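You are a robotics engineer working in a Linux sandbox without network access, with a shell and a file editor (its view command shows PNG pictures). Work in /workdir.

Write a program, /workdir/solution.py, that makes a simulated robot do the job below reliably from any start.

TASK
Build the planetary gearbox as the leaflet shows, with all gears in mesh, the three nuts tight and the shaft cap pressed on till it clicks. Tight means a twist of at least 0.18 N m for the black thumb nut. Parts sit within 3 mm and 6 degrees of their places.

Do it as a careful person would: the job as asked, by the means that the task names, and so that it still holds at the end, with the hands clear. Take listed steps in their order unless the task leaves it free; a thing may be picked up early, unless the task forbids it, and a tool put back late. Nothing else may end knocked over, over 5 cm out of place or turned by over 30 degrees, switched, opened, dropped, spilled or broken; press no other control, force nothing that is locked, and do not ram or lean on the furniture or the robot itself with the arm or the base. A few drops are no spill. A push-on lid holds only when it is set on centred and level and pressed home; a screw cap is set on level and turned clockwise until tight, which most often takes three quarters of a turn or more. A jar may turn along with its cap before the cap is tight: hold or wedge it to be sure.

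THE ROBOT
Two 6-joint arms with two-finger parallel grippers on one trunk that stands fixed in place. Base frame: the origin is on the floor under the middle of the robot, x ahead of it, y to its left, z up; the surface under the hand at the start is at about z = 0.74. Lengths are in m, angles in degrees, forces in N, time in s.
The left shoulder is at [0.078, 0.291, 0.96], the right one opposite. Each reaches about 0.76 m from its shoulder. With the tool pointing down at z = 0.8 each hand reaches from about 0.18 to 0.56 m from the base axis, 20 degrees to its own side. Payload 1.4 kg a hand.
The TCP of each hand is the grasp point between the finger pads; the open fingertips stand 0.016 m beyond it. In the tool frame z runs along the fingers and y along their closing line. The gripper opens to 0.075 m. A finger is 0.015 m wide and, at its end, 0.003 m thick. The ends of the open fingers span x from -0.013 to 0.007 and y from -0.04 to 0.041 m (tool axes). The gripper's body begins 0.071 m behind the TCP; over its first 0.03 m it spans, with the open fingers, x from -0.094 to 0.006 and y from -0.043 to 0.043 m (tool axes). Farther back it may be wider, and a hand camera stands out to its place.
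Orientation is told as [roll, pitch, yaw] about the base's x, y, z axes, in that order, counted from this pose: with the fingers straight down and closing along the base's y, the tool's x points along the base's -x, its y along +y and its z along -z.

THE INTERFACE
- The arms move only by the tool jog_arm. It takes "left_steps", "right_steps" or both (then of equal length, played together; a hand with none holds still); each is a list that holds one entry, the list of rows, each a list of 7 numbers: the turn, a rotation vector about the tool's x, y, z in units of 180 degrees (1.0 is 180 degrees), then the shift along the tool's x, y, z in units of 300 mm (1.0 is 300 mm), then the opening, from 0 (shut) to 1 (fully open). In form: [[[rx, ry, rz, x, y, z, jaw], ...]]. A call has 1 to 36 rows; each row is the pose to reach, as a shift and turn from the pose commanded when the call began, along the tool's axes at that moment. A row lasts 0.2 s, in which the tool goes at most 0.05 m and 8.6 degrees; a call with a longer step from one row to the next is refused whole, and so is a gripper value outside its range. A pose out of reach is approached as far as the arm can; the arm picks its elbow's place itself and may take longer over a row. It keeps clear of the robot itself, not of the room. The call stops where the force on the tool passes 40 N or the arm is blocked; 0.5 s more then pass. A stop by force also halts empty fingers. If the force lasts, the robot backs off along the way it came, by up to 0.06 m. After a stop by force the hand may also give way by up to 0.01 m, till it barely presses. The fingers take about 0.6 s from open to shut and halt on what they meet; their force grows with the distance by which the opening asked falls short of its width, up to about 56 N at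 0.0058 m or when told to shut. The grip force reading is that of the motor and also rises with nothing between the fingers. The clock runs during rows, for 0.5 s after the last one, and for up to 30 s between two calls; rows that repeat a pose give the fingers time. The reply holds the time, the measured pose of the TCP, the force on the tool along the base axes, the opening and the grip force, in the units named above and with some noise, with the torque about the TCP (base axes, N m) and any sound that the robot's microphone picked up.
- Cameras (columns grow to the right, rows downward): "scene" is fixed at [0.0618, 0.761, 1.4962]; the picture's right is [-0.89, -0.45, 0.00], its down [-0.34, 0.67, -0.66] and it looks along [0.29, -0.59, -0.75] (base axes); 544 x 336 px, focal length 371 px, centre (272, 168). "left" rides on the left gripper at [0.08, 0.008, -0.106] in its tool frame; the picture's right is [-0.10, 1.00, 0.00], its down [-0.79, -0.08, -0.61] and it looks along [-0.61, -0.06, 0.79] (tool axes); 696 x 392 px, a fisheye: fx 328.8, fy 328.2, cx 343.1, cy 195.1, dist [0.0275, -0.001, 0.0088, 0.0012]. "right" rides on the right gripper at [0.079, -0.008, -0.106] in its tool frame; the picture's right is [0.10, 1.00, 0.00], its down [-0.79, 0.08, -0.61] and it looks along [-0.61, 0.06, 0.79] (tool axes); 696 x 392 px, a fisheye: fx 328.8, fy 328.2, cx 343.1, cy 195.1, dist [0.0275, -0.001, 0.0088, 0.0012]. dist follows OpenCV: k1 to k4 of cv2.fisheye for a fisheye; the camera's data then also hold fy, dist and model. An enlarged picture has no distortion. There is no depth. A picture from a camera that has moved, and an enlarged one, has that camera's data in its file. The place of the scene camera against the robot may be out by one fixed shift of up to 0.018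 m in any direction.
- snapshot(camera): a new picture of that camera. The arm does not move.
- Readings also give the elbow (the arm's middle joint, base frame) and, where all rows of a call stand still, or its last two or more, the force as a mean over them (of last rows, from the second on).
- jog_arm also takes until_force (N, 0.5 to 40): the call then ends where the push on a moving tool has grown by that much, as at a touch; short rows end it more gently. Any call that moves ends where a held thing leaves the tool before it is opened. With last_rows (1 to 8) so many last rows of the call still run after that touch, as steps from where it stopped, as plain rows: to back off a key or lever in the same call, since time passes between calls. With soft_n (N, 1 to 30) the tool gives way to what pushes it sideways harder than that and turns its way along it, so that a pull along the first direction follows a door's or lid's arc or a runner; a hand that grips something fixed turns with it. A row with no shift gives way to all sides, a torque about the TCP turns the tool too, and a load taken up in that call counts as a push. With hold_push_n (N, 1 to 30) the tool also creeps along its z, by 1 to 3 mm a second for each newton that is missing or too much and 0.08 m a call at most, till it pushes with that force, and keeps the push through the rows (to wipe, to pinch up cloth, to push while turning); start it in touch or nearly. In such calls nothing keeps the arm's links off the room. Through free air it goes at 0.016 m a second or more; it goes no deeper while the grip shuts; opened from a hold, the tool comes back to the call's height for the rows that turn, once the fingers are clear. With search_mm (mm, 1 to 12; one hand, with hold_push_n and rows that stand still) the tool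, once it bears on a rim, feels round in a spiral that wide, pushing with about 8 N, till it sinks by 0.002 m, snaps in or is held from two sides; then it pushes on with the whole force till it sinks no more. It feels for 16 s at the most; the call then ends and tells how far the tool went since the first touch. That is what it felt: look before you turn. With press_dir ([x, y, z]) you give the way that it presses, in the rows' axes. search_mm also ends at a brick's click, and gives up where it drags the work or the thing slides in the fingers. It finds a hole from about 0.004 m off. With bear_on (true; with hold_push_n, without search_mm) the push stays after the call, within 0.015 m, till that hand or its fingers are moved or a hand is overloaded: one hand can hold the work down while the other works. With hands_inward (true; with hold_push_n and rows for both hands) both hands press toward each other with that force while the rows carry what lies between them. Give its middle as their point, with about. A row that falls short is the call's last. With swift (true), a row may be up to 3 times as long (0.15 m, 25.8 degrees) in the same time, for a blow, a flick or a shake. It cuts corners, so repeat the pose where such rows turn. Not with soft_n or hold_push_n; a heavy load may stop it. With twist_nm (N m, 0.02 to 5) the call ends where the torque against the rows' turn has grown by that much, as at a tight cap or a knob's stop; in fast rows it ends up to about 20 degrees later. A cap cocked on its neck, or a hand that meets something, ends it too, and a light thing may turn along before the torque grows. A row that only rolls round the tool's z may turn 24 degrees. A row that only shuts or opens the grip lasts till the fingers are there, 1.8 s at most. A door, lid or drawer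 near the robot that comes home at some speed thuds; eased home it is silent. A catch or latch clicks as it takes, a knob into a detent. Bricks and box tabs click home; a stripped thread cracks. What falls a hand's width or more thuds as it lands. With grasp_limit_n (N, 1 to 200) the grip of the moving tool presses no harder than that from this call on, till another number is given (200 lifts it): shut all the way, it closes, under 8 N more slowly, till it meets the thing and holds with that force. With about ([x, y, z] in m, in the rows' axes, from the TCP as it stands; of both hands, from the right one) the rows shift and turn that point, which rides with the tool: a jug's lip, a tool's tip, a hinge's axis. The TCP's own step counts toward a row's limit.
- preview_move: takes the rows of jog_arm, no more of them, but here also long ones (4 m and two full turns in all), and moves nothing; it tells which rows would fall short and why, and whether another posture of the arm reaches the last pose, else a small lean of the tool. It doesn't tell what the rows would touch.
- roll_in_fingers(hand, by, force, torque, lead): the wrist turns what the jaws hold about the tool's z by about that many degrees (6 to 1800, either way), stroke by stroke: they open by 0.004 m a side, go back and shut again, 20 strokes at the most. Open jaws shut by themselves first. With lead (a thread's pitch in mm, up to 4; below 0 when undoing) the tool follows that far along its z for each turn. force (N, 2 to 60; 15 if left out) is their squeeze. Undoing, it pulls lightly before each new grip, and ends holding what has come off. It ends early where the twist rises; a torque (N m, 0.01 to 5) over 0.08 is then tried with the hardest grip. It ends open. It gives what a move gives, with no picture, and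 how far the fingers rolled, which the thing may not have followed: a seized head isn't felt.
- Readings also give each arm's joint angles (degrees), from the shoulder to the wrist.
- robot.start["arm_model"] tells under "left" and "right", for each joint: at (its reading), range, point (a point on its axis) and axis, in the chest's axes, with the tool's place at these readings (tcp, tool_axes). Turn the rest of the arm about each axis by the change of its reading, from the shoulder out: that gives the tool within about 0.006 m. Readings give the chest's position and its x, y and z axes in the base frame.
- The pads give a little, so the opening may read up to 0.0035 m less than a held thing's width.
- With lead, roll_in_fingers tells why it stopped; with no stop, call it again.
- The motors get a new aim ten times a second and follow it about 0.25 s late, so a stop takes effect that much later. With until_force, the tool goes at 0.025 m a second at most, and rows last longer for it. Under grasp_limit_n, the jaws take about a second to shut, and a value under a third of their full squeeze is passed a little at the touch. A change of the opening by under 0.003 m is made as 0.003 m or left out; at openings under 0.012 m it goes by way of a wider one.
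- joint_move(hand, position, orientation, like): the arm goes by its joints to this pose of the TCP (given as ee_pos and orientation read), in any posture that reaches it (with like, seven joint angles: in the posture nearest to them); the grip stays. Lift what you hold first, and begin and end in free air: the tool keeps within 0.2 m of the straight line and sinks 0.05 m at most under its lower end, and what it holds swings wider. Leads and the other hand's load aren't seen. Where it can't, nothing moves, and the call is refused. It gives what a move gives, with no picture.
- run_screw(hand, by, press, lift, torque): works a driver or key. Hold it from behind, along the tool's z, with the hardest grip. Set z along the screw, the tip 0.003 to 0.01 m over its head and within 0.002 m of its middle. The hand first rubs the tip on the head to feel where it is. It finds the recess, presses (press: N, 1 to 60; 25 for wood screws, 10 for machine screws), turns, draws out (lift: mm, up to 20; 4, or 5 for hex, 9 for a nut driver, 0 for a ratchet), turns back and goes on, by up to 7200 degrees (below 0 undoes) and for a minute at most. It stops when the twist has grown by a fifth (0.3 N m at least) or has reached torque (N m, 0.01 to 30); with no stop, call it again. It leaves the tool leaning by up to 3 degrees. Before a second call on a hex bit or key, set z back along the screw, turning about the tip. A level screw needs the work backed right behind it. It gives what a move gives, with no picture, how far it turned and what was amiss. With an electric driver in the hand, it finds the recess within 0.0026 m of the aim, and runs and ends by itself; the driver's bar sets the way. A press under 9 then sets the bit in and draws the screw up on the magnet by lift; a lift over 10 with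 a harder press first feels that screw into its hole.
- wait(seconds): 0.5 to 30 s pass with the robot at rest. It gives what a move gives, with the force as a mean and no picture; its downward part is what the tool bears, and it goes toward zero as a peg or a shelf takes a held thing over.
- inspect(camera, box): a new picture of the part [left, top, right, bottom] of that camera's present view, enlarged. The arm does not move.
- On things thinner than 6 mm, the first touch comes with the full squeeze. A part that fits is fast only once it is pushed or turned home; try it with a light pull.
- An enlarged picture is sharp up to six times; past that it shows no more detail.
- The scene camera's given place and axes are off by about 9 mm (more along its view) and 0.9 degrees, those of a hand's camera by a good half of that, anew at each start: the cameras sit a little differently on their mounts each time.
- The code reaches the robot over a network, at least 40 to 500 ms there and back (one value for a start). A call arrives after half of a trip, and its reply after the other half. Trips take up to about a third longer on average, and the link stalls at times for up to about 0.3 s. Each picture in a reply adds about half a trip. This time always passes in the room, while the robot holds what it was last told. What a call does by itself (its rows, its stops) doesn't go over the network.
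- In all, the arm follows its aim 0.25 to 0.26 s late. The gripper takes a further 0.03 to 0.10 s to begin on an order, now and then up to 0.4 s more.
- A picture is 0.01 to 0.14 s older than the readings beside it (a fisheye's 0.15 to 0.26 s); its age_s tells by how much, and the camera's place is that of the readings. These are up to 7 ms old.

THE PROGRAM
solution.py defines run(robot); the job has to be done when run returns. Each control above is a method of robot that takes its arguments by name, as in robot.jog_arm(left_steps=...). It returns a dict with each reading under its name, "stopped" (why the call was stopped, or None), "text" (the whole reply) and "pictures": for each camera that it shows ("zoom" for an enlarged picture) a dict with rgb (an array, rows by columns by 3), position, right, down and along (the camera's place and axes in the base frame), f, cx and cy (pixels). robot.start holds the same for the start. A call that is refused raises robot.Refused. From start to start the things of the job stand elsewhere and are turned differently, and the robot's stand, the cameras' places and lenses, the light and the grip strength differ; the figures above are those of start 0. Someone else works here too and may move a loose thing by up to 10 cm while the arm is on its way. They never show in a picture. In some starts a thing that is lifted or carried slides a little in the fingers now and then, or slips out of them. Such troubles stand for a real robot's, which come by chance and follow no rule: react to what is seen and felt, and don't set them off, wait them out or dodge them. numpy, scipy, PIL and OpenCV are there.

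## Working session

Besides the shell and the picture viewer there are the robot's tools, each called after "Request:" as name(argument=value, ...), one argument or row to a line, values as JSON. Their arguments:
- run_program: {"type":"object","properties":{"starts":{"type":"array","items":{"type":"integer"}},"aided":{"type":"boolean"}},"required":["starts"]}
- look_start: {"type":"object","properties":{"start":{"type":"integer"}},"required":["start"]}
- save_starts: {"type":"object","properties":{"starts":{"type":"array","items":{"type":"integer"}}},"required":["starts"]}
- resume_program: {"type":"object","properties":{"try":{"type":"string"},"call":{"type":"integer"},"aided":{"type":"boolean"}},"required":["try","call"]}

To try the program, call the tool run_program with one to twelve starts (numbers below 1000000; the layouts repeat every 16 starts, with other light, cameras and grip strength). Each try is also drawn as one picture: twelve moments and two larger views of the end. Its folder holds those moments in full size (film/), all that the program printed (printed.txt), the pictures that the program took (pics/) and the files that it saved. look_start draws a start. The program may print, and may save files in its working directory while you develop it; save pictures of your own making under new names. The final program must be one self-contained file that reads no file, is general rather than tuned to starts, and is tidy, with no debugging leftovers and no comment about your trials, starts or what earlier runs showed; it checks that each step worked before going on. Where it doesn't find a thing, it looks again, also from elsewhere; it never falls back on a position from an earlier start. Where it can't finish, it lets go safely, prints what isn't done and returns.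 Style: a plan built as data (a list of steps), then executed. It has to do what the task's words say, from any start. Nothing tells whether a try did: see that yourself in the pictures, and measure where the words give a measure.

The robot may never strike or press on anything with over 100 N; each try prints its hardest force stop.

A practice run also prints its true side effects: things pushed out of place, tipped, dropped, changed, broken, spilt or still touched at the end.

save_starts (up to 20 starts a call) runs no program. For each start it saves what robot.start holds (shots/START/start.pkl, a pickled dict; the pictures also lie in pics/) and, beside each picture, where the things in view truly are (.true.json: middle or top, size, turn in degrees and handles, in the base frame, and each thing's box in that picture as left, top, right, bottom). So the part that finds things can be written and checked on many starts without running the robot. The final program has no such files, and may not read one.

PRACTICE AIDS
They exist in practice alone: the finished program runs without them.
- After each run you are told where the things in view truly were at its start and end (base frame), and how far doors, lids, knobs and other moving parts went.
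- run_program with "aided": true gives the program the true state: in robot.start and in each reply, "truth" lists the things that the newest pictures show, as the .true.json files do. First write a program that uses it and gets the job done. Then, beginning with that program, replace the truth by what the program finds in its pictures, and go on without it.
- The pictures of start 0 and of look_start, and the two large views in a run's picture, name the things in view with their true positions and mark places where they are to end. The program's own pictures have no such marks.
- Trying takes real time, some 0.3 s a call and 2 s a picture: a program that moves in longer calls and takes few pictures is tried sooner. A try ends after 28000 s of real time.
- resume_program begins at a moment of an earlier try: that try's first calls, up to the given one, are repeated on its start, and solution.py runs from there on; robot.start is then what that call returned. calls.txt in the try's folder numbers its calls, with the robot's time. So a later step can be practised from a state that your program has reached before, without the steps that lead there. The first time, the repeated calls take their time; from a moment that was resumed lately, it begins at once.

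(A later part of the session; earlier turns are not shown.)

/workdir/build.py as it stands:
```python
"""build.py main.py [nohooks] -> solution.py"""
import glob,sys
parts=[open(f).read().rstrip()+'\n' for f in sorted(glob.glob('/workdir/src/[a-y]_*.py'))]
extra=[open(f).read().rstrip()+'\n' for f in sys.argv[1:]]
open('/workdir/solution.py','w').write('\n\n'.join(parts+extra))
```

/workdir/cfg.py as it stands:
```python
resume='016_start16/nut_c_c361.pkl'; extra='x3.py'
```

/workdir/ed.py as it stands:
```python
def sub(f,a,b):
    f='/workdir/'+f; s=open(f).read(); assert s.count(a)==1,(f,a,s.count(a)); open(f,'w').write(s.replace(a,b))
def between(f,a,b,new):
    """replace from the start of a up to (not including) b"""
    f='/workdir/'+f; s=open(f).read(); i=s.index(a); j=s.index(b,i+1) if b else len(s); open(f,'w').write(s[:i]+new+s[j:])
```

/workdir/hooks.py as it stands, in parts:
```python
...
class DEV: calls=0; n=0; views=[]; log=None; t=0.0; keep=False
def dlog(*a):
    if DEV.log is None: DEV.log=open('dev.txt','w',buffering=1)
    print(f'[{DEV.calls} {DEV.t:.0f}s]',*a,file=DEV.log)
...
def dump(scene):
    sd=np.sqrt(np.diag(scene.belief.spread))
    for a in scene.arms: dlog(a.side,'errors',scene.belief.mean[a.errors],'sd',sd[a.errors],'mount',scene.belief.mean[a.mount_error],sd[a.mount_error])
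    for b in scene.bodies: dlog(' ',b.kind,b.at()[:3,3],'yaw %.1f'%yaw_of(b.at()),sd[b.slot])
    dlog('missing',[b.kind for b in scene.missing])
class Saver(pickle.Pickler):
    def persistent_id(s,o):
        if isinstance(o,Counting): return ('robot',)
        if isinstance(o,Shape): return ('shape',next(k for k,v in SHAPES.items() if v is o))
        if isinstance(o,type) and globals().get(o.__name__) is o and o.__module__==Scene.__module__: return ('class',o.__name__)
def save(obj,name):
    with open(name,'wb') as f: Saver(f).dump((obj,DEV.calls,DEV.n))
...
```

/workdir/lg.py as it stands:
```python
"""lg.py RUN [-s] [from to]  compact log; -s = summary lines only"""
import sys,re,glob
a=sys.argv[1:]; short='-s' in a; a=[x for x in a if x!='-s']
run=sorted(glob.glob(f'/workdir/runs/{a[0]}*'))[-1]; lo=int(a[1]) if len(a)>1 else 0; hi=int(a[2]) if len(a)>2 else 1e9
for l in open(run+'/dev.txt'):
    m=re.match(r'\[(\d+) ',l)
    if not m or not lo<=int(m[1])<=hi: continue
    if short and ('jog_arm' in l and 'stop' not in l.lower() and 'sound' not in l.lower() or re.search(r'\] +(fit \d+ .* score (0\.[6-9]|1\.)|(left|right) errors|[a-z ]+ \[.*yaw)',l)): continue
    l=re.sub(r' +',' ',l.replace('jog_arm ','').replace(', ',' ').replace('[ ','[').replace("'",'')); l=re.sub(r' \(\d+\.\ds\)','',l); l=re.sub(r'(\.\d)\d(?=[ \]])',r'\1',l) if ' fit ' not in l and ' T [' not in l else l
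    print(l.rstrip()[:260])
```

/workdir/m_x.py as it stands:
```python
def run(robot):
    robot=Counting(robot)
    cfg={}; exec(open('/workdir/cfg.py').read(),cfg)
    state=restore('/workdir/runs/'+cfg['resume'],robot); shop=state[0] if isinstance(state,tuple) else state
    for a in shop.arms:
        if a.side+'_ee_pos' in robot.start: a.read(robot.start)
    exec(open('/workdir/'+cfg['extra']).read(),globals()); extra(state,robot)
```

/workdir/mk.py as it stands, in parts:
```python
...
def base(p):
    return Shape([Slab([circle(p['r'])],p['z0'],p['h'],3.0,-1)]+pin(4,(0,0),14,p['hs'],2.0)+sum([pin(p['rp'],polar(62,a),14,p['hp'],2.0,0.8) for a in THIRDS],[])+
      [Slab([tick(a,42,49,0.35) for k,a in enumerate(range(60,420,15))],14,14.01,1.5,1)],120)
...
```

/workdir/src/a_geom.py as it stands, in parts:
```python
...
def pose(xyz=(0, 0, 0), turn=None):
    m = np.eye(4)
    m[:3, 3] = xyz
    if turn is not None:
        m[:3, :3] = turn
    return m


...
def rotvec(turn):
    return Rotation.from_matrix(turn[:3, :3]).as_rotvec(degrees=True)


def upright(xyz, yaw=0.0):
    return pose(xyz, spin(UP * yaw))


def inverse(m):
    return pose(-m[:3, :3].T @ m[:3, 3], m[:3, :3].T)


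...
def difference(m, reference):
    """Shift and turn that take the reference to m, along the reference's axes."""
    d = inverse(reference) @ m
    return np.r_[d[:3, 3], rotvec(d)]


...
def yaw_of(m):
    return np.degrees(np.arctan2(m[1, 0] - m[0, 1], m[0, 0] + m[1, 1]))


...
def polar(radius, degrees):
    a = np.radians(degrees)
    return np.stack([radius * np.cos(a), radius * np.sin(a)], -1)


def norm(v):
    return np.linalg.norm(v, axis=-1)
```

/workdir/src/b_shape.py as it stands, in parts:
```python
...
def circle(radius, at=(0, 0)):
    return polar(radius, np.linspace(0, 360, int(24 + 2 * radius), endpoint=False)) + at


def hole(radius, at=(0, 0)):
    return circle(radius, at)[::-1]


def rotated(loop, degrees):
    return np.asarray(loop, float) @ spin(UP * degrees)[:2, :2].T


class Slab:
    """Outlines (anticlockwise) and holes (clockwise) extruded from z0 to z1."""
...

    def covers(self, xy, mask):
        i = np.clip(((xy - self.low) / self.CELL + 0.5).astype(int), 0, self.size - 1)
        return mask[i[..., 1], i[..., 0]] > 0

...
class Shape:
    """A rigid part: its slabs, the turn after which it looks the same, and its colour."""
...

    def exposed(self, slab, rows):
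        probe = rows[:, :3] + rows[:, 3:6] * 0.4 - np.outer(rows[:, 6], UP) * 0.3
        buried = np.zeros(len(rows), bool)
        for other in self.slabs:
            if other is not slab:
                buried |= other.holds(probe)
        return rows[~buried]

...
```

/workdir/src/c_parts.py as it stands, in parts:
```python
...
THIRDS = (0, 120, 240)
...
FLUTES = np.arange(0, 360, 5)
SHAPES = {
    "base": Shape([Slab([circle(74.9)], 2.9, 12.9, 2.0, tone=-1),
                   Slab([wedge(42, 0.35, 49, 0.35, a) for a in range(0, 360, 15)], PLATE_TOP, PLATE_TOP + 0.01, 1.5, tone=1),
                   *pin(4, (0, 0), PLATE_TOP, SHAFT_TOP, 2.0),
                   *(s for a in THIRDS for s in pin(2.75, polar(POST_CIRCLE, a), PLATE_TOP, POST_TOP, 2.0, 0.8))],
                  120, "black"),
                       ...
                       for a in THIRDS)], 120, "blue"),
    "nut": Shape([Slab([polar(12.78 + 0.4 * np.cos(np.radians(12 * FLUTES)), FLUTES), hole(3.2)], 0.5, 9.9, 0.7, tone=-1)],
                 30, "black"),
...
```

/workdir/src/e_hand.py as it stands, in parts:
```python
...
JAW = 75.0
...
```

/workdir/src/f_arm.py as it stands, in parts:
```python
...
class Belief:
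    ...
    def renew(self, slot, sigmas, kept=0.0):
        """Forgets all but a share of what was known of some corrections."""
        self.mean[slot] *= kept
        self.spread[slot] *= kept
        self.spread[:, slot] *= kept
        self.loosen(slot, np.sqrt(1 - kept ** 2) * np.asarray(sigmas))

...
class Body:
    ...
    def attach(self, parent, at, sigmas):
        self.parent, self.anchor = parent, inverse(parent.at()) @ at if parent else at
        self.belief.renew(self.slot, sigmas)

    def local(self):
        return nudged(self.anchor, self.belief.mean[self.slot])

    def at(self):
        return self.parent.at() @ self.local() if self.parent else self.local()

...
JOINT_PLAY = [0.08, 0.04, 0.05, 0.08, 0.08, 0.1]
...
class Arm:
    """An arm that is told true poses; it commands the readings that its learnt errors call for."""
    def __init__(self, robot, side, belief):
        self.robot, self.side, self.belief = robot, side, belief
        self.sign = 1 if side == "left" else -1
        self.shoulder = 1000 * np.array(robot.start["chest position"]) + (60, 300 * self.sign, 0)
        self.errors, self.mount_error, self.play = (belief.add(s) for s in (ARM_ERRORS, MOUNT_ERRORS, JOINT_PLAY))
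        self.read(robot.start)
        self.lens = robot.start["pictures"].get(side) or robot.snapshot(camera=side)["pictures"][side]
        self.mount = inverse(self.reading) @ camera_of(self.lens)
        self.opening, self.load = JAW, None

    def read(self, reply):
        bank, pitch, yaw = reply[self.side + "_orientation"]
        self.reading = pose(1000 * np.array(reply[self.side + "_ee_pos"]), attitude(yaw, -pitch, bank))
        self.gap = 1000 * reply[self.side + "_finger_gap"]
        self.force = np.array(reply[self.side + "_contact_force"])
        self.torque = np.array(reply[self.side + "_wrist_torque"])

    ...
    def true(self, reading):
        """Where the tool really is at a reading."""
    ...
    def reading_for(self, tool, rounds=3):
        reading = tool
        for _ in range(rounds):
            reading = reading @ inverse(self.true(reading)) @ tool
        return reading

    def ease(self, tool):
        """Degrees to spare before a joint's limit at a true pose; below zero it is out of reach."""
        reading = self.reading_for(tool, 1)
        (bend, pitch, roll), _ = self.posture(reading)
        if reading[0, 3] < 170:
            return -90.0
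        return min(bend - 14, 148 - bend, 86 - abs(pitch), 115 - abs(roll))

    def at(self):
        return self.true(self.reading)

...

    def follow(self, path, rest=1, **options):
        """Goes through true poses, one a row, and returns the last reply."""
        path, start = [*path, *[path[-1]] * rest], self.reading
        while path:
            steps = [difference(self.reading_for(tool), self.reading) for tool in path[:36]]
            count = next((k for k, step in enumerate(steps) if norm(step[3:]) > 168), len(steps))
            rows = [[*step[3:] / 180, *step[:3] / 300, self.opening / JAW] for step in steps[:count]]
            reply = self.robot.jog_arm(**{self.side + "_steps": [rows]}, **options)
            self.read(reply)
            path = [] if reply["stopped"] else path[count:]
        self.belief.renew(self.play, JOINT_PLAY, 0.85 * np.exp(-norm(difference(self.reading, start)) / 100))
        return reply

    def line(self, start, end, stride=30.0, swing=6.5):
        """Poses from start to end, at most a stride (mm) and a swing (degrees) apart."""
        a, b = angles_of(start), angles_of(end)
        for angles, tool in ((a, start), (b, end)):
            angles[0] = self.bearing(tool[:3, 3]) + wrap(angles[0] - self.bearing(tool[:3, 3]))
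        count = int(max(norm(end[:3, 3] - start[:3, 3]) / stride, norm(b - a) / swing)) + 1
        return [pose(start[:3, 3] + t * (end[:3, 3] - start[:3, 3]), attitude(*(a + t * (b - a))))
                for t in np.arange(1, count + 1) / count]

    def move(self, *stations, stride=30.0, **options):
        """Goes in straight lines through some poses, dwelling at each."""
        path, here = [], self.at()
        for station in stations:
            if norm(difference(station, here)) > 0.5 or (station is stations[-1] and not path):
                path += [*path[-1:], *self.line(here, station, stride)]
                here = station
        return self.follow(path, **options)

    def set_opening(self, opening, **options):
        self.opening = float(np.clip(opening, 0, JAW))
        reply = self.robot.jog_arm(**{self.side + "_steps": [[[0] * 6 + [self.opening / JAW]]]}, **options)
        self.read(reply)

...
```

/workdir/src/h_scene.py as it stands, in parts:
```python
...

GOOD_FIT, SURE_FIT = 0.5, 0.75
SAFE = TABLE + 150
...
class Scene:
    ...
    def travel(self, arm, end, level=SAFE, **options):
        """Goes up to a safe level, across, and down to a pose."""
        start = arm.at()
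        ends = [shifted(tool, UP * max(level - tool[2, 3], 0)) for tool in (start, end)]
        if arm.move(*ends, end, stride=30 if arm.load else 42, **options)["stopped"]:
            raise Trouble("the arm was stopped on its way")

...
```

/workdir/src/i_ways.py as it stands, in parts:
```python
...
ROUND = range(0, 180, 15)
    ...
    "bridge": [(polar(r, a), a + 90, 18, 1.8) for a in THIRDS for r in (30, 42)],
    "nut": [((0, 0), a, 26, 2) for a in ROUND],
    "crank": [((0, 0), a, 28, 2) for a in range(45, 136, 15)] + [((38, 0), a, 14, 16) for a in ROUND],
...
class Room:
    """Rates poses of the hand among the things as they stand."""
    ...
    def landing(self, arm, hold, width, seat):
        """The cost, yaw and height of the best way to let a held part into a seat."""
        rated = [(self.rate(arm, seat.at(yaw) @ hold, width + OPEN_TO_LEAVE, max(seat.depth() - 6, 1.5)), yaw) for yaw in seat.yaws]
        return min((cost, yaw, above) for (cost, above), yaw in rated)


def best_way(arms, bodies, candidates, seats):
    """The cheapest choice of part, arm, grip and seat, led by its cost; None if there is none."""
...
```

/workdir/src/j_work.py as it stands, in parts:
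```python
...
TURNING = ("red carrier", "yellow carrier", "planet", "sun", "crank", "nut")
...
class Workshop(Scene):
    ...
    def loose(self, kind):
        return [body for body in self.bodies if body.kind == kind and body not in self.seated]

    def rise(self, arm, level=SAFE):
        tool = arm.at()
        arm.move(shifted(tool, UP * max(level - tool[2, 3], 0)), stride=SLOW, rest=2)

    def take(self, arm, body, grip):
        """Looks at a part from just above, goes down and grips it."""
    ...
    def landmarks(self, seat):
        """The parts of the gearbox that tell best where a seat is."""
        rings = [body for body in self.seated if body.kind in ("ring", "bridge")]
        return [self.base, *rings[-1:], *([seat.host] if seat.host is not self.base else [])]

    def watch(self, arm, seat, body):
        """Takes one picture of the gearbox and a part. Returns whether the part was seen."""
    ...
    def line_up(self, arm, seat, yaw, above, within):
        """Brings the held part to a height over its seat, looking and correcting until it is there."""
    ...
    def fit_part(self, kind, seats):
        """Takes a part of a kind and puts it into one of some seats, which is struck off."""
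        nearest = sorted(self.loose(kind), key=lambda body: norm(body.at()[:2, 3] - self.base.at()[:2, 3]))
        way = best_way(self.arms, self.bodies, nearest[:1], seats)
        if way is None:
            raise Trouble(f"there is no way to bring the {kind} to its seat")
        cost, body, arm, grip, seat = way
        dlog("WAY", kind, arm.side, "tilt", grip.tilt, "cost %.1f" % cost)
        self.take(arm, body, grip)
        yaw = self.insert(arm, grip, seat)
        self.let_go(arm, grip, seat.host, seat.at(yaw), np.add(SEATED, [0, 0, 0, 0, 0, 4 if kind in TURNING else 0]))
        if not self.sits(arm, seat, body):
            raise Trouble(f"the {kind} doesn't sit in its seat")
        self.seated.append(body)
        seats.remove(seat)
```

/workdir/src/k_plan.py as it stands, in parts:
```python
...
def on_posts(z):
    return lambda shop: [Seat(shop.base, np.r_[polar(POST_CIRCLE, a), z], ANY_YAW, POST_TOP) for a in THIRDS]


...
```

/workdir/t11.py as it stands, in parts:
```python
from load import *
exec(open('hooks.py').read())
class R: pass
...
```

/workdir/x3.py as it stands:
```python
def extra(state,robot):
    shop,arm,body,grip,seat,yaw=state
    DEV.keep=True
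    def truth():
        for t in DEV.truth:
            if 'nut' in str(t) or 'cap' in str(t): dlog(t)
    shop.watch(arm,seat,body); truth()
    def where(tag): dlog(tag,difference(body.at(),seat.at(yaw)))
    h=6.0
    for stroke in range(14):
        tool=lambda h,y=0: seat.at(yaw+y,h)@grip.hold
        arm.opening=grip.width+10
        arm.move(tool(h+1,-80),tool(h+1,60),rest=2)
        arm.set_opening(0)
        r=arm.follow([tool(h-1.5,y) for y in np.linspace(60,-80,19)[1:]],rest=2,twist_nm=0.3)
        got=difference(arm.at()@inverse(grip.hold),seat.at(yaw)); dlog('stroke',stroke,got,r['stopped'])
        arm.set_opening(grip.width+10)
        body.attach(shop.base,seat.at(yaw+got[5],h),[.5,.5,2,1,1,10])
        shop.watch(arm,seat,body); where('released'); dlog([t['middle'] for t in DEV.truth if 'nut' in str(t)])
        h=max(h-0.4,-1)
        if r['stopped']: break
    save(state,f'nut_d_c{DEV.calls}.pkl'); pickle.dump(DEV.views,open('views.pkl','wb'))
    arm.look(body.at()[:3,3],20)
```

View /workdir/v/a.jpg

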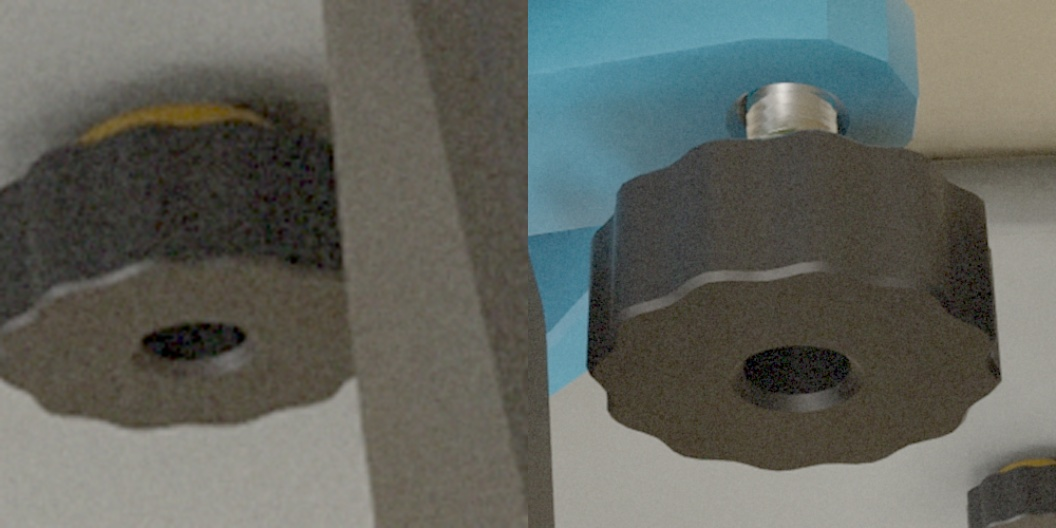

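```bash
cd /workdir && python - <<'EOF'
from ed import *
between('src/c_parts.py','    "nut": Shape(','    "crank"','''    "nut": Shape([Slab([polar(12.78 + 0.4 * np.cos(np.radians(12 * FLUTES)), FLUTES), hole(3.4)], 4.5, 13.9, 0.7, tone=-1),
                  Slab([circle(8)], 0, 4.5, seen=False)], 30, "black"),
''')
sub('src/i_ways.py','"nut": [((0, 0), a, 26, 2) for a in ROUND]','"nut": [((0, 0), a, 26, 5) for a in ROUND]')
sub('src/f_arm.py','''        self.opening, self.load = JAW, None
''','''        self.command, self.opening, self.load = self.reading, JAW, None
''')
between('src/f_arm.py','    def follow(','    def line(','''    def aim(self):
        """The true pose that was last asked for."""
        return self.true(self.command)

    def settle(self):
        """Takes the reading for what was commanded, so that the next move makes up for the lag. Only in free air."""
        self.command = self.reading

    def follow(self, path, rest=1, **options):
        """Goes through true poses, one a row, and returns the last reply."""
        path, start = [self.reading_for(tool) for tool in path], self.reading
        path += path[-1:] * rest
        while path:
            steps = [difference(reading, self.command) for reading in path[:36]]
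            count = next((k for k, step in enumerate(steps) if norm(step[3:]) > 168), len(steps))
            rows = [[*step[3:] / 180, *step[:3] / 300, self.opening / JAW] for step in steps[:count]]
            reply = self.robot.jog_arm(**{self.side + "_steps": [rows]}, **options)
            self.read(reply)
            self.command, path = (self.reading, []) if reply["stopped"] else (path[count - 1], path[count:])
        self.belief.renew(self.play, JOINT_PLAY, 0.85 * np.exp(-norm(difference(self.reading, start)) / 100))
        return reply

''')
sub('src/f_arm.py','path, here = [], self.at()','path, here = [], self.aim()')
sub('src/b_shape.py','''    def covers(self, xy, mask):''','''    def placed(self, at):
        """This slab at an upright pose."""
        loops = [rotated(loop, yaw_of(at)) + at[:2, 3] for loop in self.loops]
        return Slab(loops, self.z0 + at[2, 3], self.z1 + at[2, 3], self.step, self.tone, self.seen)

    def covers(self, xy, mask):''')
sub('src/b_shape.py','''    def exposed(self, slab, rows):''','''    def joined(self, other, at):
        """This shape with another one fixed to it."""
        return Shape([*self.slabs, *(slab.placed(at) for slab in other.slabs)], self.period, self.colour)

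    def exposed(self, slab, rows):''')
sub('src/j_work.py','''        rings = [body for body in self.seated if body.kind in ("ring", "bridge")]
        return [self.base, *rings[-1:], *([seat.host] if seat.host is not self.base else [])]''','''        return [self.base, *([seat.host] if seat.host is not self.base else [])]''')
sub('src/j_work.py','''        self.seated.append(body)
        seats.remove(seat)''','''        self.seated.append(body)
        seats.remove(seat)
        if kind not in TURNING:
            self.base.shape = self.base.shape.joined(body.shape, upright(seat.place))
            self.bodies.remove(body)''')
sub('hooks.py','''if isinstance(o,Shape): return ('shape',next(k for k,v in SHAPES.items() if v is o))''','''if isinstance(o,Shape) and any(v is o for v in SHAPES.values()): return ('shape',next(k for k,v in SHAPES.items() if v is o))''')
EOF
cat >> hooks.py <<'EOF'
_follow=Arm.follow
def follow(self,path,rest=1,**o):
    want=self.reading_for(path[-1]); r=_follow(self,path,rest,**o)
    dlog('     lag',self.reading[:3,3]-want[:3,3],rotvec(self.reading[:3,:3]@want[:3,:3].T)); return r
Arm.follow=follow
EOF
cat > x4.py <<'EOF'
def extra(shop,robot):
    for a in shop.arms: a.command=a.reading
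    for b in list(shop.seated):
        if b.kind not in TURNING:
            p=b.local()[:3,3]; z={'spacer':14,'ring':24 if p[2]<40 else 52,'bridge':80}[b.kind]
            xy=min((polar(62,a) for a in THIRDS),key=lambda q:norm(q-p[:2])) if b.kind=='spacer' else (0,0)
            shop.base.shape=shop.base.shape.joined(b.shape,upright((*xy,z))); shop.bodies.remove(b)
    seats=on_posts(88)(shop)
    cost,body,arm,grip,seat=best_way(shop.arms,shop.bodies,shop.loose('nut'),seats)
    dlog('WAY',arm.side,grip.tilt,cost)
    shop.take(arm,body,grip)
    room=Room([o for o in shop.bodies if o is not body]); cost,yaw,above=room.landing(arm,inverse(body.local()),grip.width,seat)
    tool=lambda h,y=0: seat.at(yaw+y,h)@inverse(body.local())
    def where(tag): dlog(tag,difference(body.at(),seat.at(yaw)))
    shop.rise(arm,tool(34)[2,3]); shop.travel(arm,tool(34,60),rest=2); arm.settle()
    shop.line_up(arm,seat,yaw+60,17,1.0)
    arm.move(tool(14,60),tool(3,60),stride=2,rest=2); where('down')
    shop.watch(arm,seat,body); where('seen')
    save((shop,arm,body,grip,seat,yaw),f'nut_b_c{DEV.calls}.pkl')
    hold=inverse(body.local()); tool=lambda h,y=0: seat.at(yaw+y,h)@hold
    h=6.0
    for stroke in range(5):
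        r=arm.follow([tool(h-2.5,y) for y in np.linspace(60,-80,19)[1:]],rest=2,twist_nm=0.3)
        got=difference(arm.at()@inverse(hold),seat.at(yaw)); dlog('stroke',stroke,got,r['stopped'])
        arm.load=None; arm.set_opening(grip.width+20)
        body.attach(shop.base,seat.at(yaw+got[5],h),[.3,.3,2,.5,.5,5])
        arm.move(tool(h+1,got[5]),tool(h+1,60),rest=2)
        shop.watch(arm,seat,body); where('released'); h=body.local()[2,3]-88
        save((shop,arm,body,grip,seat,yaw,hold),f'nut_s{stroke}_c{DEV.calls}.pkl')
        if r['stopped']: break
        arm.set_opening(0)
    arm.set_opening(JAW); shop.rise(arm,920)
EOF
sed -i 's/if isinstance(state,tuple) else state/if isinstance(state,tuple) else state/' m_x.py
python build.py hooks.py m_x.py; echo "resume='014_start16/state_15_c337.pkl'; extra='x4.py'" > cfg.py
```

```text
(no output)
```

Request:
resume_program(
  try="014_start16",
  call=337,
)

```text
start 16: the program ran to its end; ended at 714 s after 45 calls; force stops 0; side effects: none; picture: runs/018_start16/film.png
truly, at the start (base frame, m): gearbox base middle [0.459, 0.153, 0.795], turned -80.0 degrees; red planet carrier middle [0.341, 0.321, 0.758], turned -81.0 degrees; yellow planet carrier middle [0.511, 0.327, 0.767], turned -106.0 degrees; ring gear middle [0.36, 0.48, 0.758], turned -119.0 degrees; planet gear middle [0.337, -0.01, 0.753], turned -90.0 degrees; planet gear middle [0.337, -0.078, 0.753], turned -73.0 degrees; planet gear middle [0.337, -0.146, 0.753], turned -56.0 degrees; ring gear middle [0.509, 0.492, 0.758], turned -91.0 degrees; planet gear middle [0.405, -0.014, 0.753], turned -81.0 degrees; planet gear middle [0.405, -0.082, 0.753], turned -64.0 degrees; planet gear middle [0.405, -0.15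, 0.753], turned -47.0 degrees; sun gear middle [0.34, -0.22, 0.767], turned -90.0 degrees; gearbox bridge middle [0.512, -0.185, 0.748], turned -82.0 degrees; crank handle middle [0.551, -0.074, 0.76], turned -148.0 degrees; white spacer middle [0.404, 0.389, 0.749], turned -91.0 degrees; white spacer middle [0.425, 0.341, 0.749], turned -91.0 degrees
truly, at the end (base frame, m): gearbox base middle [0.382, 0.15, 0.795], turned -80.0 degrees; red planet carrier middle [0.38, 0.143, 0.768], turned -18.0 degrees; yellow planet carrier middle [0.377, 0.156, 0.787], turned -135.0 degrees; ring gear middle [0.377, 0.156, 0.778], turned 40.0 degrees; planet gear middle [0.362, 0.173, 0.773], turned -52.0 degrees; planet gear middle [0.411, 0.156, 0.773], turned 7.0 degrees; planet gear middle [0.411, 0.158, 0.801], turned 28.0 degrees; ring gear middle [0.379, 0.142, 0.806], turned 160.0 degrees; planet gear middle [0.372, 0.122, 0.773], turned 68.0 degrees; planet gear middle [0.361, 0.171, 0.801], turned -29.0 degrees; planet gear middle [0.374, 0.121, 0.801], turned 89.0 degrees; sun gear middle [0.382, 0.15, 0.815], turned -119.0 degrees; gearbox bridge middle [0.397, 0.153, 0.824], turned -80.0 degrees; crank handle middle [0.551, -0.074, 0.76], turned -148.0 degrees; white spacer middle [0.342, 0.198, 0.759], turned -64.0 degrees; white spacer middle [0.443, 0.161, 0.759], turned -29.0 degrees
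```

```bash
cd /workdir && python lg.py 018 | cut -c1-150
```

```text
[337 0s] WAY left 20 0.6944444444444445
[338 591s] right 19 [268.6 -438.6 966.1] [-2.1 2.8 -28.2] F [-2.3 1.6 -1.1] T [-0.02 0.01 -0.01] gap 25.9 0.0
[338 591s] lag [2.4 -3.3 0.3] [-0.1 0.0 0.1]
[339 595s] left 18 [475.8 -16.6 808.2] [0.0 -23.2 -30.2] F [-7.2 5.4 0.2] T [-0.02 -0.02 0.05] gap 41.3 0.0
[339 595s] lag [1.3 -2.8 1.7] [0.0 -0.0 0.2]
[340 595s] fit 376 l nut score 0.86 n 244 d [0.83 0.39 -4.72 0.19 0.26 -0.04] at [483.26 -2.78 740.67] yaw -14.6
[341 598s] left 8 [476.8 -16. 773.9] [0.1 -23.3 -30.3] F [-0.6 -0.6 0.8] T [0.04 0.04 0.03] gap 41.3 0.1
[341 598s] lag [2.9 -2.9 2.9] [-0.1 -0.3 0.1]
[342 599s] left 3 [477.2 -15.1 774.1] [0.0 -23.3 -30.2] F [-0.9 0.4 1.1] T [-0.02 -0.02 0.0] gap 41.3 0.0
[342 599s] lag [3.1 -1.7 2.7 ] [-0.1 -0.2 0.2]
[343 600s] left 1 [477.4 -15.1 774. ] [0.2 -23.4 -30.6] F [0.2 -0.5 1.8] T [0.04 0.02 0.05] gap 24.5 55.8
[344 603s] left 12 [479.3 -13.1 892.6] [0.2 -23.2 -30.5] F [0.5 -0.1 -2.6] T [-0.05 -0.06 0.01] gap 24.5 56.1
[344 603s] lag [1.6 0.3 1.7] [0.0 0.1 0.1 ]
[345 607s] left 19 [443.6 153.2 889.7] [-2.2 -21.6 54.5] F [3.4 -2.0 0.2] T [-0.03 0.05 -0.02] gap 24.5 56.1
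[345 607s] lag [2.4 -1.8 1.6 ] [-0.0 -0.0 -0.1]
[346 607s] fit 377 l base score 0.71 n 823 d [0.5 -0.52 0.41 -0.21 -0.07 -0.2 ] at [382.92 151.59 739.72] yaw 9.8
[346 607s] fit 378 l base score 0.72 n 821 d [0.42 -0.71 0.52 -0.32 -0.05 -0.25] at [382.87 151.39 739.83] yaw 9.8
[346 607s] fit 379 l nut score 0.79 n 186 d [2.04 -0.73 -1.9 0.05 0.03 -0.03] at [446.57 163.11 860.76] yaw 69.9
[347 612s] left 6 [441.5 153.9 874.2] [-2.4 -21.7 54.7] F [-0.7 -0.3 1.1] T [-0.02 -0.04 0.02] gap 24.5 56.4
[347 612s] lag [0.3 0.2 1.6] [0.0 -0.1 0.1]
[348 612s] fit 380 l base score 0.72 n 828 d [-0.1 -0.11 0.01 -0.11 0.02 -0.07] at [382.4 151.95 739.34] yaw 9.8
[348 612s] fit 381 l base score 0.72 n 828 d [-0.11 -0.17 0.01 -0.16 0.03 -0.09] at [382.4 151.89 739.34] yaw 9.8
[348 612s] fit 382 l nut score 0.83 n 184 d [1.39 -0.56 -1.13 -0.05 -0.16 -0.06] at [445.07 164.29 845.22] yaw 69.9
[349 617s] left 5 [441.2 153.9 873.4] [-2.3 -21.6 54.6] F [-3.4 1.6 0.2] T [0.0 -0.04 -0.02] gap 24.5 55.6
[349 617s] lag [0.5 0.6 0.5] [0.1 -0.0 0.0]
[350 617s] fit 383 l base score 0.72 n 834 d [0.16 -0.17 0.13 -0.11 0. -0.05] at [382.6 152.01 739.45] yaw 9.8
[350 617s] fit 384 l base score 0.71 n 833 d [0.12 -0.26 0.17 -0.17 0.02 -0.06] at [382.58 151.91 739.49] yaw 9.8
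[350 617s] fit 385 l nut score 0.82 n 184 d [0.98 -0.4 -0.81 -0.07 -0.11 -0.04] at [444.95 164.5 844.38] yaw 69.8
[351 621s] left 5 [440.9 153.1 873.5] [-2.3 -21.6 54.5] F [-1.9 0.7 -0.6] T [0.01 0.0 -0.01] gap 24.5 55.9
[351 621s] lag [0.3 0.0 0.3] [0.2 -0.1 -0.0]
[352 621s] fit 386 l base score 0.72 n 826 d [-0.51 -0.92 0.11 -0.07 -0.02 -0.12] at [382.12 151.22 739.43] yaw 9.6
[352 621s] fit 387 l base score 0.70 n 826 d [-0.62 -1.11 0.23 -0.16 0.03 -0.14] at [382.04 151.02 739.56] yaw 9.6
[352 621s] fit 388 l nut score 0.82 n 184 d [0.8 -0.33 -0.65 -0.03 -0.07 0.01] at [444.73 163.86 844.4 ] yaw 69.8
[353 626s] left 5 [440.5 152.7 873.7] [-2.3 -21.2 54.6] F [1.3 -0.5 0.2] T [0.0 -0.03 0.03] gap 24.5 55.8
[353 626s] lag [0.4 0.6 0.4 ] [-0. 0.0 0.2]
[354 629s] left 11 [440.7 153.9 861.2] [-2.7 -21.4 54.8] F [-0.3 0.9 1.4] T [0.06 0.0 0.04] gap 24.5 56.0
[354 629s] lag [0.6 1.8 1.9] [-0.0 -0.4 0.2]
[354 629s] down [1.0 1.4 4.9 -0.3 -0.2 60.2]
[355 629s] fit 389 l base score 0.71 n 813 d [-0.08 0.16 0.16 -0.1 0.03 0.2 ] at [382.13 151.94 739.48] yaw 9.9
[355 629s] fit 390 l base score 0.71 n 811 d [-0.13 0.11 0.2 -0.13 0.06 0.24] at [382.08 151.87 739.52] yaw 9.9
[355 629s] fit 391 l nut score 0.82 n 184 d [0.62 -0.26 -0.52 -0.03 -0.09 0.07] at [444.46 164.53 832.05] yaw 70.0
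[355 629s] seen [1.0 1.5 5.1 -0.3 -0.4 60.1]
[356 636s] left 20 {twist_nm: 0.3} [443.1 156.1 860.7] [3.5 -21.1 -86.9] F [-2.5 -0.2 -2.0] T [-0.07 0.05 0.06] gap 24.5 56.3
[356 636s] lag [1.1 -0.3 0.8] [-0.4 -0.2 0.5]
[356 636s] stroke 0 [ 1.2 -1.0 4.5 -0.2 -0.5 -79.4] None
[357 637s] left 1 [442. 156.7 861.7] [3.3 -20.8 -87.2] F [-0.8 0.3 -0.6] T [-0.08 -0.02 0.03] gap 46.3 0.0
[358 643s] left 26 [439.8 153.7 864. ] [-2.2 -21.2 54.4] F [-2.4 1.4 -0.2] T [-0.02 0.04 -0.01] gap 46.3 0.0
[358 643s] lag [0.0 0.8 0.8] [-0. 0.0 -0.0]
[359 643s] fit 392 l base score 0.73 n 813 d [0.1 -1.2 0.11 -0.14 -0.04 0.04] at [382.45 150.82 739.43] yaw 9.9
[359 643s] fit 393 l base score 0.73 n 815 d [0.05 -1.25 0.15 -0.16 -0.01 0.06] at [382.41 150.76 739.47] yaw 9.9
[359 643s] fit 394 l nut score 0.83 n 240 d [-0.89 1.5 -2.05 0.02 0.11 1.18] at [444.48 163.43 831.23] yaw -68.4
[359 643s] released [ 0.2 0.2 5.0 0.0 0.0 -78.2]
[360 647s] left 1 [441.2 153. 864.4] [-2.7 -21.2 54.6] F [0.6 0.2 0.1] T [0.0 0.09 -0.01] gap 24.2 56.3
[361 652s] left 20 {twist_nm: 0.3} [443.3 155.7 862.6] [3.5 -21.1 -86.9] F [-4.0 1.1 6.0] T [0.06 0.05 0.02] gap 24.2 55.6
[361 652s] lag [1.2 -0.4 3.9] [-0.4 -0.2 0.5 ]
[361 652s] stroke 1 [ 1.2 -1.2 6.4 -0.2 -0.5 -79.4] None
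[362 653s] left 1 [442.3 155.6 862.2] [3.4 -20.8 -87.0] F [-1.4 0.0 2.6] T [-0.04 0.01 0.07] gap 46.3 0.0
[363 658s] left 26 [440.7 152.6 863.9] [-2.5 -21.3 54.7] F [-2.0 1.9 0.4] T [-0.01 0.04 0.02] gap 46.3 0.0
[363 658s] lag [0.8 0.1 1.7] [-0.0 -0.2 0.0]
[364 658s] fit 395 l base score 0.73 n 803 d [0.44 -0.89 0.01 -0.13 -0.02 0.07] at [382.85 150.89 739.33] yaw 10.0
[364 658s] fit 396 l base score 0.73 n 803 d [0.4 -0.92 0.03 -0.14 0.01 0.09] at [382.81 150.85 739.35] yaw 10.0
[364 658s] fit 397 l nut score 0.81 n 240 d [-0.83 1.64 -1.61 0.12 -0.18 10.96] at [444.89 163.35 830.67] yaw -58.6
[364 658s] released [ 0.3 0.1 4.5 -0.0 -0.1 -68.6 ]
[365 663s] left 1 [441.1 152.6 864.1] [-2.6 -21.3 54.7] F [-0.1 0.2 0.2] T [0.06 0.1 0.03] gap 24.2 55.7
[366 668s] left 20 {twist_nm: 0.3} [443.5 156.4 862.6] [3.3 -21.0 -86.8] F [-4.7 1.8 6.6] T [-0.05 -0.18 0.04] gap 24.2 55.7
[366 668s] lag [1.0 0.1 4.5] [-0.3 -0.0 0.4]
[366 668s] stroke 2 [ 1.2 -0.4 6.5 -0.3 -0.3 -79.5] None
[367 668s] left 1 [442.4 156.8 860.6] [3.5 -20.8 -87.2] F [-3.4 1.6 1.7] T [0.02 0.05 0.03] gap 46.3 0.0
[368 674s] left 26 [441.6 152. 863.6] [-2.4 -21.1 54.6] F [-1.9 1.3 0.0] T [-0.02 0.01 -0.06] gap 46.3 0.1
[368 674s] lag [1.5 -0.4 2.0] [-0.1 -0.0 -0.0]
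[369 674s] fit 398 l base score 0.71 n 816 d [0.38 -0.23 0.11 -0.11 -0.02 0.14] at [382.95 151.38 739.43] yaw 10.1
[369 674s] fit 399 l base score 0.71 n 816 d [0.34 -0.28 0.14 -0.13 0.01 0.16] at [382.92 151.32 739.46] yaw 10.1
[369 674s] fit 400 l nut score 0.84 n 239 d [-0.91 1.57 -1.41 0.09 -0.19 -8.51] at [444.96 163.61 830.36] yaw -78.0
[369 674s] released [ 0.2 0.2 4.1 -0.0 -0.1 -88.0]
[370 679s] left 1 [441. 152.6 862.3] [-2.2 -21.3 54.6] F [-0.5 0.6 0.2] T [0.0 0.0 -0.03] gap 24.2 55.8
[371 684s] left 20 {twist_nm: 0.3} [443.3 156.7 860.9] [3.4 -21.1 -86.6] F [-3.6 1.3 2.9] T [-0.01 -0.03 0.05] gap 24.2 56.5
[371 684s] lag [0.7 -0.0 3.1 ] [-0.4 -0.1 0.5]
[371 684s] stroke 3 [ 0.9 -0.4 4.8 -0.3 -0.4 -79.3] None
[372 684s] left 1 [442.6 157. 859.5] [3.4 -21.0 -86.8] F [-1.2 0.9 1.1] T [-0.06 0.06 0.03] gap 46.3 0.0
[373 690s] left 26 [441. 153. 862.8] [-2.4 -21.3 54.8] F [-3.7 1.6 0.3] T [-0.02 -0.04 -0.04] gap 46.3 0.1
[373 690s] lag [0.7 0.3 1.5] [0.0 -0.2 0.0]
[374 690s] fit 401 l base score 0.72 n 798 d [-0.24 -0.76 0.05 -0.11 -0.01 -0.06] at [382.6 150.86 739.36] yaw 10.0
[374 690s] fit 402 l base score 0.72 n 798 d [-0.25 -0.82 0.06 -0.15 -0.01 -0.07] at [382.6 150.8 739.38] yaw 10.0
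[374 690s] fit 403 l nut score 0.83 n 238 d [-0.8 1.51 -1.47 0.03 0.07 3.17] at [444.9 163.36 829.98] yaw -66.2
[374 690s] released [ 0.2 0.2 3.7 0.0 0.0 -76.2]
[375 695s] left 1 [441.4 153.6 863. ] [-2.4 -21.3 54.8] F [0.1 0.2 -1.1] T [0.04 0.09 0.02] gap 24.2 56.2
[376 699s] left 20 {twist_nm: 0.3} [443.2 156.2 861.9] [3.8 -21.3 -86.7] F [-4.0 0.7 4.9] T [0.01 0.13 0.04] gap 24.2 55.8
[376 699s] lag [0.8 -0.0 4.6] [-0.6 -0.5 0.6]
[376 699s] stroke 4 [ 0.9 -0.8 5.7 -0.3 -0.9 -79.3] None
[377 700s] left 1 [443. 156.4 860.9] [3.8 -21.1 -86.9] F [-1.4 1.0 2.3] T [-0.06 0.0 0.02] gap 46.3 0.1
[378 706s] left 26 [439.4 153.6 862.1] [-2.3 -21.2 54.5] F [-3.2 2.2 -1.0] T [-0.02 -0.01 -0.02] gap 46.3 0.1
[378 706s] lag [-0.7 1.2 1.2] [0. -0.0 -0.2]
[379 706s] fit 404 l base score 0.73 n 800 d [0.13 -0.51 0.28 -0.11 -0.05 -0.03] at [382.9 151.02 739.59] yaw 10.0
[379 706s] fit 405 l base score 0.73 n 801 d [0.1 -0.58 0.33 -0.13 -0.03 -0.03] at [382.88 150.96 739.64] yaw 10.0
[379 706s] fit 406 l nut score 0.86 n 240 d [-0.81 1.4 -1.23 -0.1 0.13 -15.73] at [444.85 163.3 829.78] yaw -85.0
[379 706s] released [ 0.2 0.2 3.4 0.0 0.1 -94.9]
[380 711s] left 1 [441.4 153.7 861.8] [-2.6 -21.2 55.2] F [-3.8 1.0 0.3] T [-0.08 -0.13 0.0] gap 24.5 55.9
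[381 712s] left 1 [440.4 153.5 861.2] [-2.3 -21.2 54.8] F [2.4 -1.4 -0.3] T [0.04 -0.01 0.0] gap 74.4 0.1
[382 714s] left 8 [439.9 154.4 922.4] [-2.3 -21.2 54.8] F [0.3 0.3 -1.4] T [-0.02 0.0 0.02] gap 74.4 0.0
[382 714s] lag [-0.3 0.2 -0.8] [-0. 0. -0.]
```

```bash
cd /workdir && sed -i 's/GOOD_FIT, SURE_FIT = 0.5, 0.75/GOOD_FIT, SURE_FIT = 0.5, 0.67/' src/h_scene.py && cat > x5.py <<'EOF'
def extra(state,robot):
    shop,arm,body,grip,seat,yaw,hold=state; DEV.keep=True
    tool=lambda h,y=0: seat.at(yaw+y,h)@hold
    def where(tag): dlog(tag,difference(body.at(),seat.at(yaw)))
    A,B=70,-100; h=4.0; total=700
    dlog([arm.ease(tool(0,y)) for y in (A,B)])
    arm.move(tool(h,A),rest=2)
    def stroke(tw,step=8,a=A,b=B):
        r=arm.follow([tool(h-1.0,y) for y in np.arange(a-step,b-1,-step)],rest=1,twist_nm=tw)
        got=difference(arm.at()@inverse(hold),seat.at(yaw)); dlog('stroke',got,r['stopped']); return r,got[5]
    def back(y):
        arm.set_opening(grip.width+20)
        arm.follow([tool(h,v) for v in np.linspace(y,A,int((A-y)/17)+2)[1:]],rest=2,swift=True)
    for k in range(14):
        arm.set_opening(0)
        r,y=stroke(0.3); total+=A-y; h=max(6-total/360,0); dlog('total',total)
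        if r['stopped']: break
        back(y)
    save(state,f'nut_t_c{DEV.calls}.pkl')
    robot.wait(seconds=1)
    arm.set_opening(grip.width+20); body.attach(shop.base,seat.at(yaw+y,h),[.3,.3,2,.5,.5,9]); shop.watch(arm,seat,body); where('seen')
    back(y); shop.watch(arm,seat,body); where('seen')
    for tw in (0.3,0.5,0.9):
        arm.set_opening(0); r,y=stroke(tw,3,A,A-60); robot.wait(seconds=1); back(y); shop.watch(arm,seat,body); where('seen')
    pickle.dump(DEV.views,open('views.pkl','wb'))
    arm.set_opening(JAW); shop.rise(arm,920)
EOF
python build.py hooks.py m_x.py; ls runs/018_start16/*.pkl | tail -1; echo "resume='018_start16/nut_s4_c379.pkl'; extra='x5.py'" > cfg.py
```

```text
runs/018_start16/nut_s4_c379.pkl
```

Request:
resume_program(
  try="018_start16",
  call=379,
)

```text
start 16: the program crashed; ended at 829 s after 59 calls; force stops 0; side effects: gb nut0 is still touched; picture: runs/019_start16/film.png
truly, at the start (base frame, m): gearbox base middle [0.459, 0.153, 0.795], turned -80.0 degrees; red planet carrier middle [0.341, 0.321, 0.758], turned -81.0 degrees; yellow planet carrier middle [0.511, 0.327, 0.767], turned -106.0 degrees; ring gear middle [0.36, 0.48, 0.758], turned -119.0 degrees; planet gear middle [0.337, -0.01, 0.753], turned -90.0 degrees; planet gear middle [0.337, -0.078, 0.753], turned -73.0 degrees; planet gear middle [0.337, -0.146, 0.753], turned -56.0 degrees; ring gear middle [0.509, 0.492, 0.758], turned -91.0 degrees; planet gear middle [0.405, -0.014, 0.753], turned -81.0 degrees; planet gear middle [0.405, -0.082, 0.753], turned -64.0 degrees; planet gear middle [0.405, -0.15, 0.753], turned -47.0 degrees; sun gear middle [0.34, -0.22, 0.767], turned -90.0 degrees; gearbox bridge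 middle [0.512, -0.185, 0.748], turned -82.0 degrees; crank handle middle [0.551, -0.074, 0.76], turned -148.0 degrees; white spacer middle [0.404, 0.389, 0.749], turned -91.0 degrees; white spacer middle [0.425, 0.341, 0.749], turned -91.0 degrees
truly, at the end (base frame, m): gearbox base middle [0.383, 0.153, 0.795], turned -86.0 degrees; red planet carrier middle [0.38, 0.146, 0.768], turned -24.0 degrees; yellow planet carrier middle [0.378, 0.159, 0.787], turned -140.0 degrees; ring gear middle [0.378, 0.16, 0.778], turned 35.0 degrees; planet gear middle [0.365, 0.177, 0.773], turned -58.0 degrees; planet gear middle [0.413, 0.157, 0.773], turned 2.0 degrees; planet gear middle [0.413, 0.159, 0.801], turned 23.0 degrees; ring gear middle [0.38, 0.146, 0.806], turned 155.0 degrees; planet gear middle [0.371, 0.126, 0.773], turned 61.0 degrees; planet gear middle [0.364, 0.176, 0.801], turned -35.0 degrees; planet gear middle [0.373, 0.125, 0.801], turned 83.0 degrees; sun gear middle [0.383, 0.154, 0.815], turned -124.0 degrees; gearbox bridge middle [0.398, 0.155, 0.824], turned -85.0 degrees; crank handle middle [0.551, -0.074, 0.76], turned -148.0 degrees; white spacer middle [0.349, 0.204, 0.759], turned -70.0 degrees; white spacer middle [0.445, 0.158, 0.759], turned -34.0 degrees
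Traceback (most recent call last):
  File "solution.py", line 1466, in run
    exec(open('/workdir/'+cfg['extra']).read(),globals()); extra(state,robot)
                                                           ~~~~~^^^^^^^^^^^^^
  File "<string>", line 24, in extra
  File "<string>", line 9, in stroke
  File "solution.py", line 1455, in follow
    want=self.reading_for(path[-1]); r=_follow(self,path,rest,**o)
                                       ~~~~~~~^^^^^^^^^^^^^^^^^^^^
  File "solution.py", line 756, in follow
    reply = self.robot.jog_arm(**{self.side + "_steps": [rows]}, **options)
  File "solution.py", line 1408, in call
    r=getattr(s.r,name)(**kw); DEV.t=r.get('time',DEV.t); DEV.last=r
Refused: row 1 steps farther than a row can; nothing moved
```

```bash
cd /workdir && python lg.py 019 | grep -v " lag \|left 1 " | cut -c1-330 | awk 'NR<8 || NR>30'
```

```text
[379 0s] [np.float64(27.690798182541087) np.float64(27.51772622653087)]
[380 708s] left 4 [439.9 153.5 861.2] [-2.6 -20.6 64.8] F [-2.2 1.3 0.0] T [-0.01 0.0 -0.03] gap 46.3 0.0
[382 714s] left 22 {twist_nm: 0.3} [443.8 156.3 860.1] [3.4 -20.0 -104.9] F [-3.1 1.1 0.2] T [0.0 -0.04 0.06] gap 24.7 56.1
[382 714s] stroke [ 1.0 -0.6 4.6 -0.1 -0.3 -97.5] None
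[382 714s] total 867.584775006292
[384 718s] left 12 {swift: True} [440.7 153.9 861. ] [-2.4 -20.6 64.6] F [1.8 -0.1 0.8] T [0.01 0.02 0.03] gap 45.6 0.1
[386 723s] left 22 {twist_nm: 0.3} [443.5 155.1 860. ] [3.7 -20.2 -104.7] F [-2.4 0.8 0.0] T [-0.02 0.19 0.06] gap 24.5 55.7
[410 784s] left 22 {twist_nm: 0.3} [444.3 155.7 857.4] [3.7 -20.1 -104.9] F [2.0 -0.4 1.2] T [-0.09 0.34 0.0] gap 24.7 56.2
[410 784s] stroke [ 1.5 -1.3 1.9 -0.1 -0.7 -97.4] None
[410 784s] total 2040.099873271257
[412 788s] left 12 {swift: True} [441.6 153. 858.4] [-2.5 -20.6 64.7] F [-3.5 1.6 -0.3] T [-0.02 -0.03 -0.03] gap 45.6 0.1
[414 797s] left 22 {twist_nm: 0.3} [444.6 155.4 857.3] [3.6 -19.9 -103.9] F [0.7 -1.2 2.0] T [0.04 0.18 0.2] gap 24.5 55.9
[414 797s] stroke [ 1.8 -1.5 1.7 0.0 -0.4 -96.5] None
[414 797s] total 2206.6303721702448
[416 801s] left 12 {swift: True} [440.3 152.4 857.7] [-2.6 -20.8 64.8] F [-3.0 1.5 0.0] T [-0.03 -0.01 -0.04] gap 46.3 0.1
[418 803s] left 22 {twist_nm: 0.3} [441.1 153. 857.9] [-2.9 -21.3 55.4] F [-4.1 2.6 -0.3] T [0.03 -0.3 -0.1] gap 24.2 56.4 stopped in row 3 (left hand): the torque grew by the amount asked; the commanded pose is now the measured one
[418 803s] stroke [1.2 0.2 1.7 -0.5 -0.3 60.4] stopped in row 3 (left hand): the torque grew by the amount asked; the commanded pose is now the measured one
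[418 803s] total 2216.1608507143333
[419 805s] wait right 0 {seconds: 1} [268.8 -438.3 966.3] [-2.1 2.9 -28.1] F [-0.2 0.4 -0.2] T [-0.02 -0.02 -0.02] gap 25.9 0.0
[421 806s] fit 407 l base score 0.74 n 810 d [0.07 -0.96 -0.35 -0.05 -0.18 1.34] at [382.96 150.56 738.97] yaw 11.4
[421 806s] fit 408 l nut score 0.76 n 249 d [1.38 -0.9 -1.59 0.04 -0.23 9.53] at [444.83 163.74 825.69] yaw 81.0
[421 806s] seen [0.3 0.0 -0.6 0.1 -0.1 69.9]
[423 809s] left 3 {swift: True} [442.2 151.8 855.9] [-2.6 -20.7 66.2] F [-0.3 1.0 0.7] T [-0.01 0.01 -0.01] gap 46.3 0.1
[424 809s] fit 409 l base score 0.74 n 908 d [0.17 -0.09 -0.04 0.04 -0.11 0.44] at [382.87 151. 739.28] yaw 11.4
[424 809s] fit 410 l nut score 0.87 n 242 d [1.28 -0.54 -1.03 0.06 -0.12 -0.72] at [444.66 164.22 825.63] yaw 80.5
[424 809s] seen [0.5 0.1 -0.8 0.1 -0.1 69.2]
[426 811s] left 21 {twist_nm: 0.3} [441.1 152.6 855.8] [-2.8 -20.7 65.0] F [-0.7 0.7 1.9] T [-0.1 -0.05 -0.15] gap 24.2 56.1 stopped in row 3 (left hand): the torque grew by the amount asked; the commanded pose is now the measured one
[426 811s] stroke [0.8 -0.8 0.1 -0.3 -0.0 68.7] stopped in row 3 (left hand): the torque grew by the amount asked; the commanded pose is now the measured one
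[427 813s] wait right 0 {seconds: 1} [268.9 -438.3 966.3] [-2.1 2.9 -28.1] F [-0.7 0.1 -0.2] T [-0.01 -0.01 0.04] gap 25.9 0.0
[429 815s] left 3 {swift: True} [440.1 152.8 856.4] [-2.9 -20.6 66.5] F [-2.4 0.8 -0.5] T [0.01 -0.03 0.01] gap 46.3 0.0
[430 815s] fit 411 l base score 0.74 n 906 d [0.17 -0.54 0.18 0.02 -0.11 0.29] at [382.96 150.51 739.49] yaw 11.6
[430 815s] fit 412 l nut score 0.87 n 239 d [1.05 -0.5 -0.78 0.09 -0.09 -0.66] at [444.73 164.22 825.67] yaw 80.1
[430 815s] seen [0.7 0.2 -0.9 0.1 -0.2 68.7]
[432 821s] left 21 {twist_nm: 0.5} [443.3 151.8 857.5] [-3.3 -21.7 43.0] F [-2.2 1.2 -1.0] T [0.1 0.08 -0.06] gap 24.5 56.1 stopped in row 10 (left hand): the torque grew by the amount asked; the commanded pose is now the measured one
[432 821s] stroke [3.0 -2.7 0.8 -1.1 -0.1 46.2 ] stopped in row 10 (left hand): the torque grew by the amount asked; the commanded pose is now the measured one
[433 823s] wait right 0 {seconds: 1} [268.9 -438.3 966.3] [-2.1 3.0 -28.1] F [-0.6 0.2 -0.8] T [0.0 0.02 0.01] gap 25.9 0.0
[435 825s] left 4 {swift: True} [440.6 153.6 857.4] [-2.5 -20.7 66.6] F [-4.1 1.8 0.2] T [-0.01 0.0 -0.04] gap 46.3 0.1
[436 825s] fit 413 l base score 0.20 n 882 d [-0.32 0.86 -0.37 0.02 0.11 -0.13] at [382.24 151.55 738.96] yaw 11.4
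[436 825s] fit 414 l base score 0.73 n 994 d [1.86 3.99 -0.18 0.05 -0.11 -6.94] at [383.75 155.06 739.15] yaw 4.6
[436 825s] fit 415 l nut score 0.59 n 238 d [0.05 0.16 -0.27 0.02 -0.12 0.43] at [446.03 160.17 825.98] yaw 73.8
[436 825s] fit 416 l nut score 0.79 n 249 d [1.28 -0.46 -1.12 -0.25 -0.3 15.06] at [446.98 161.17 825.14] yaw 88.4
[436 825s] seen [1.2 0.6 -1.4 0.1 -0.6 83.7]
```

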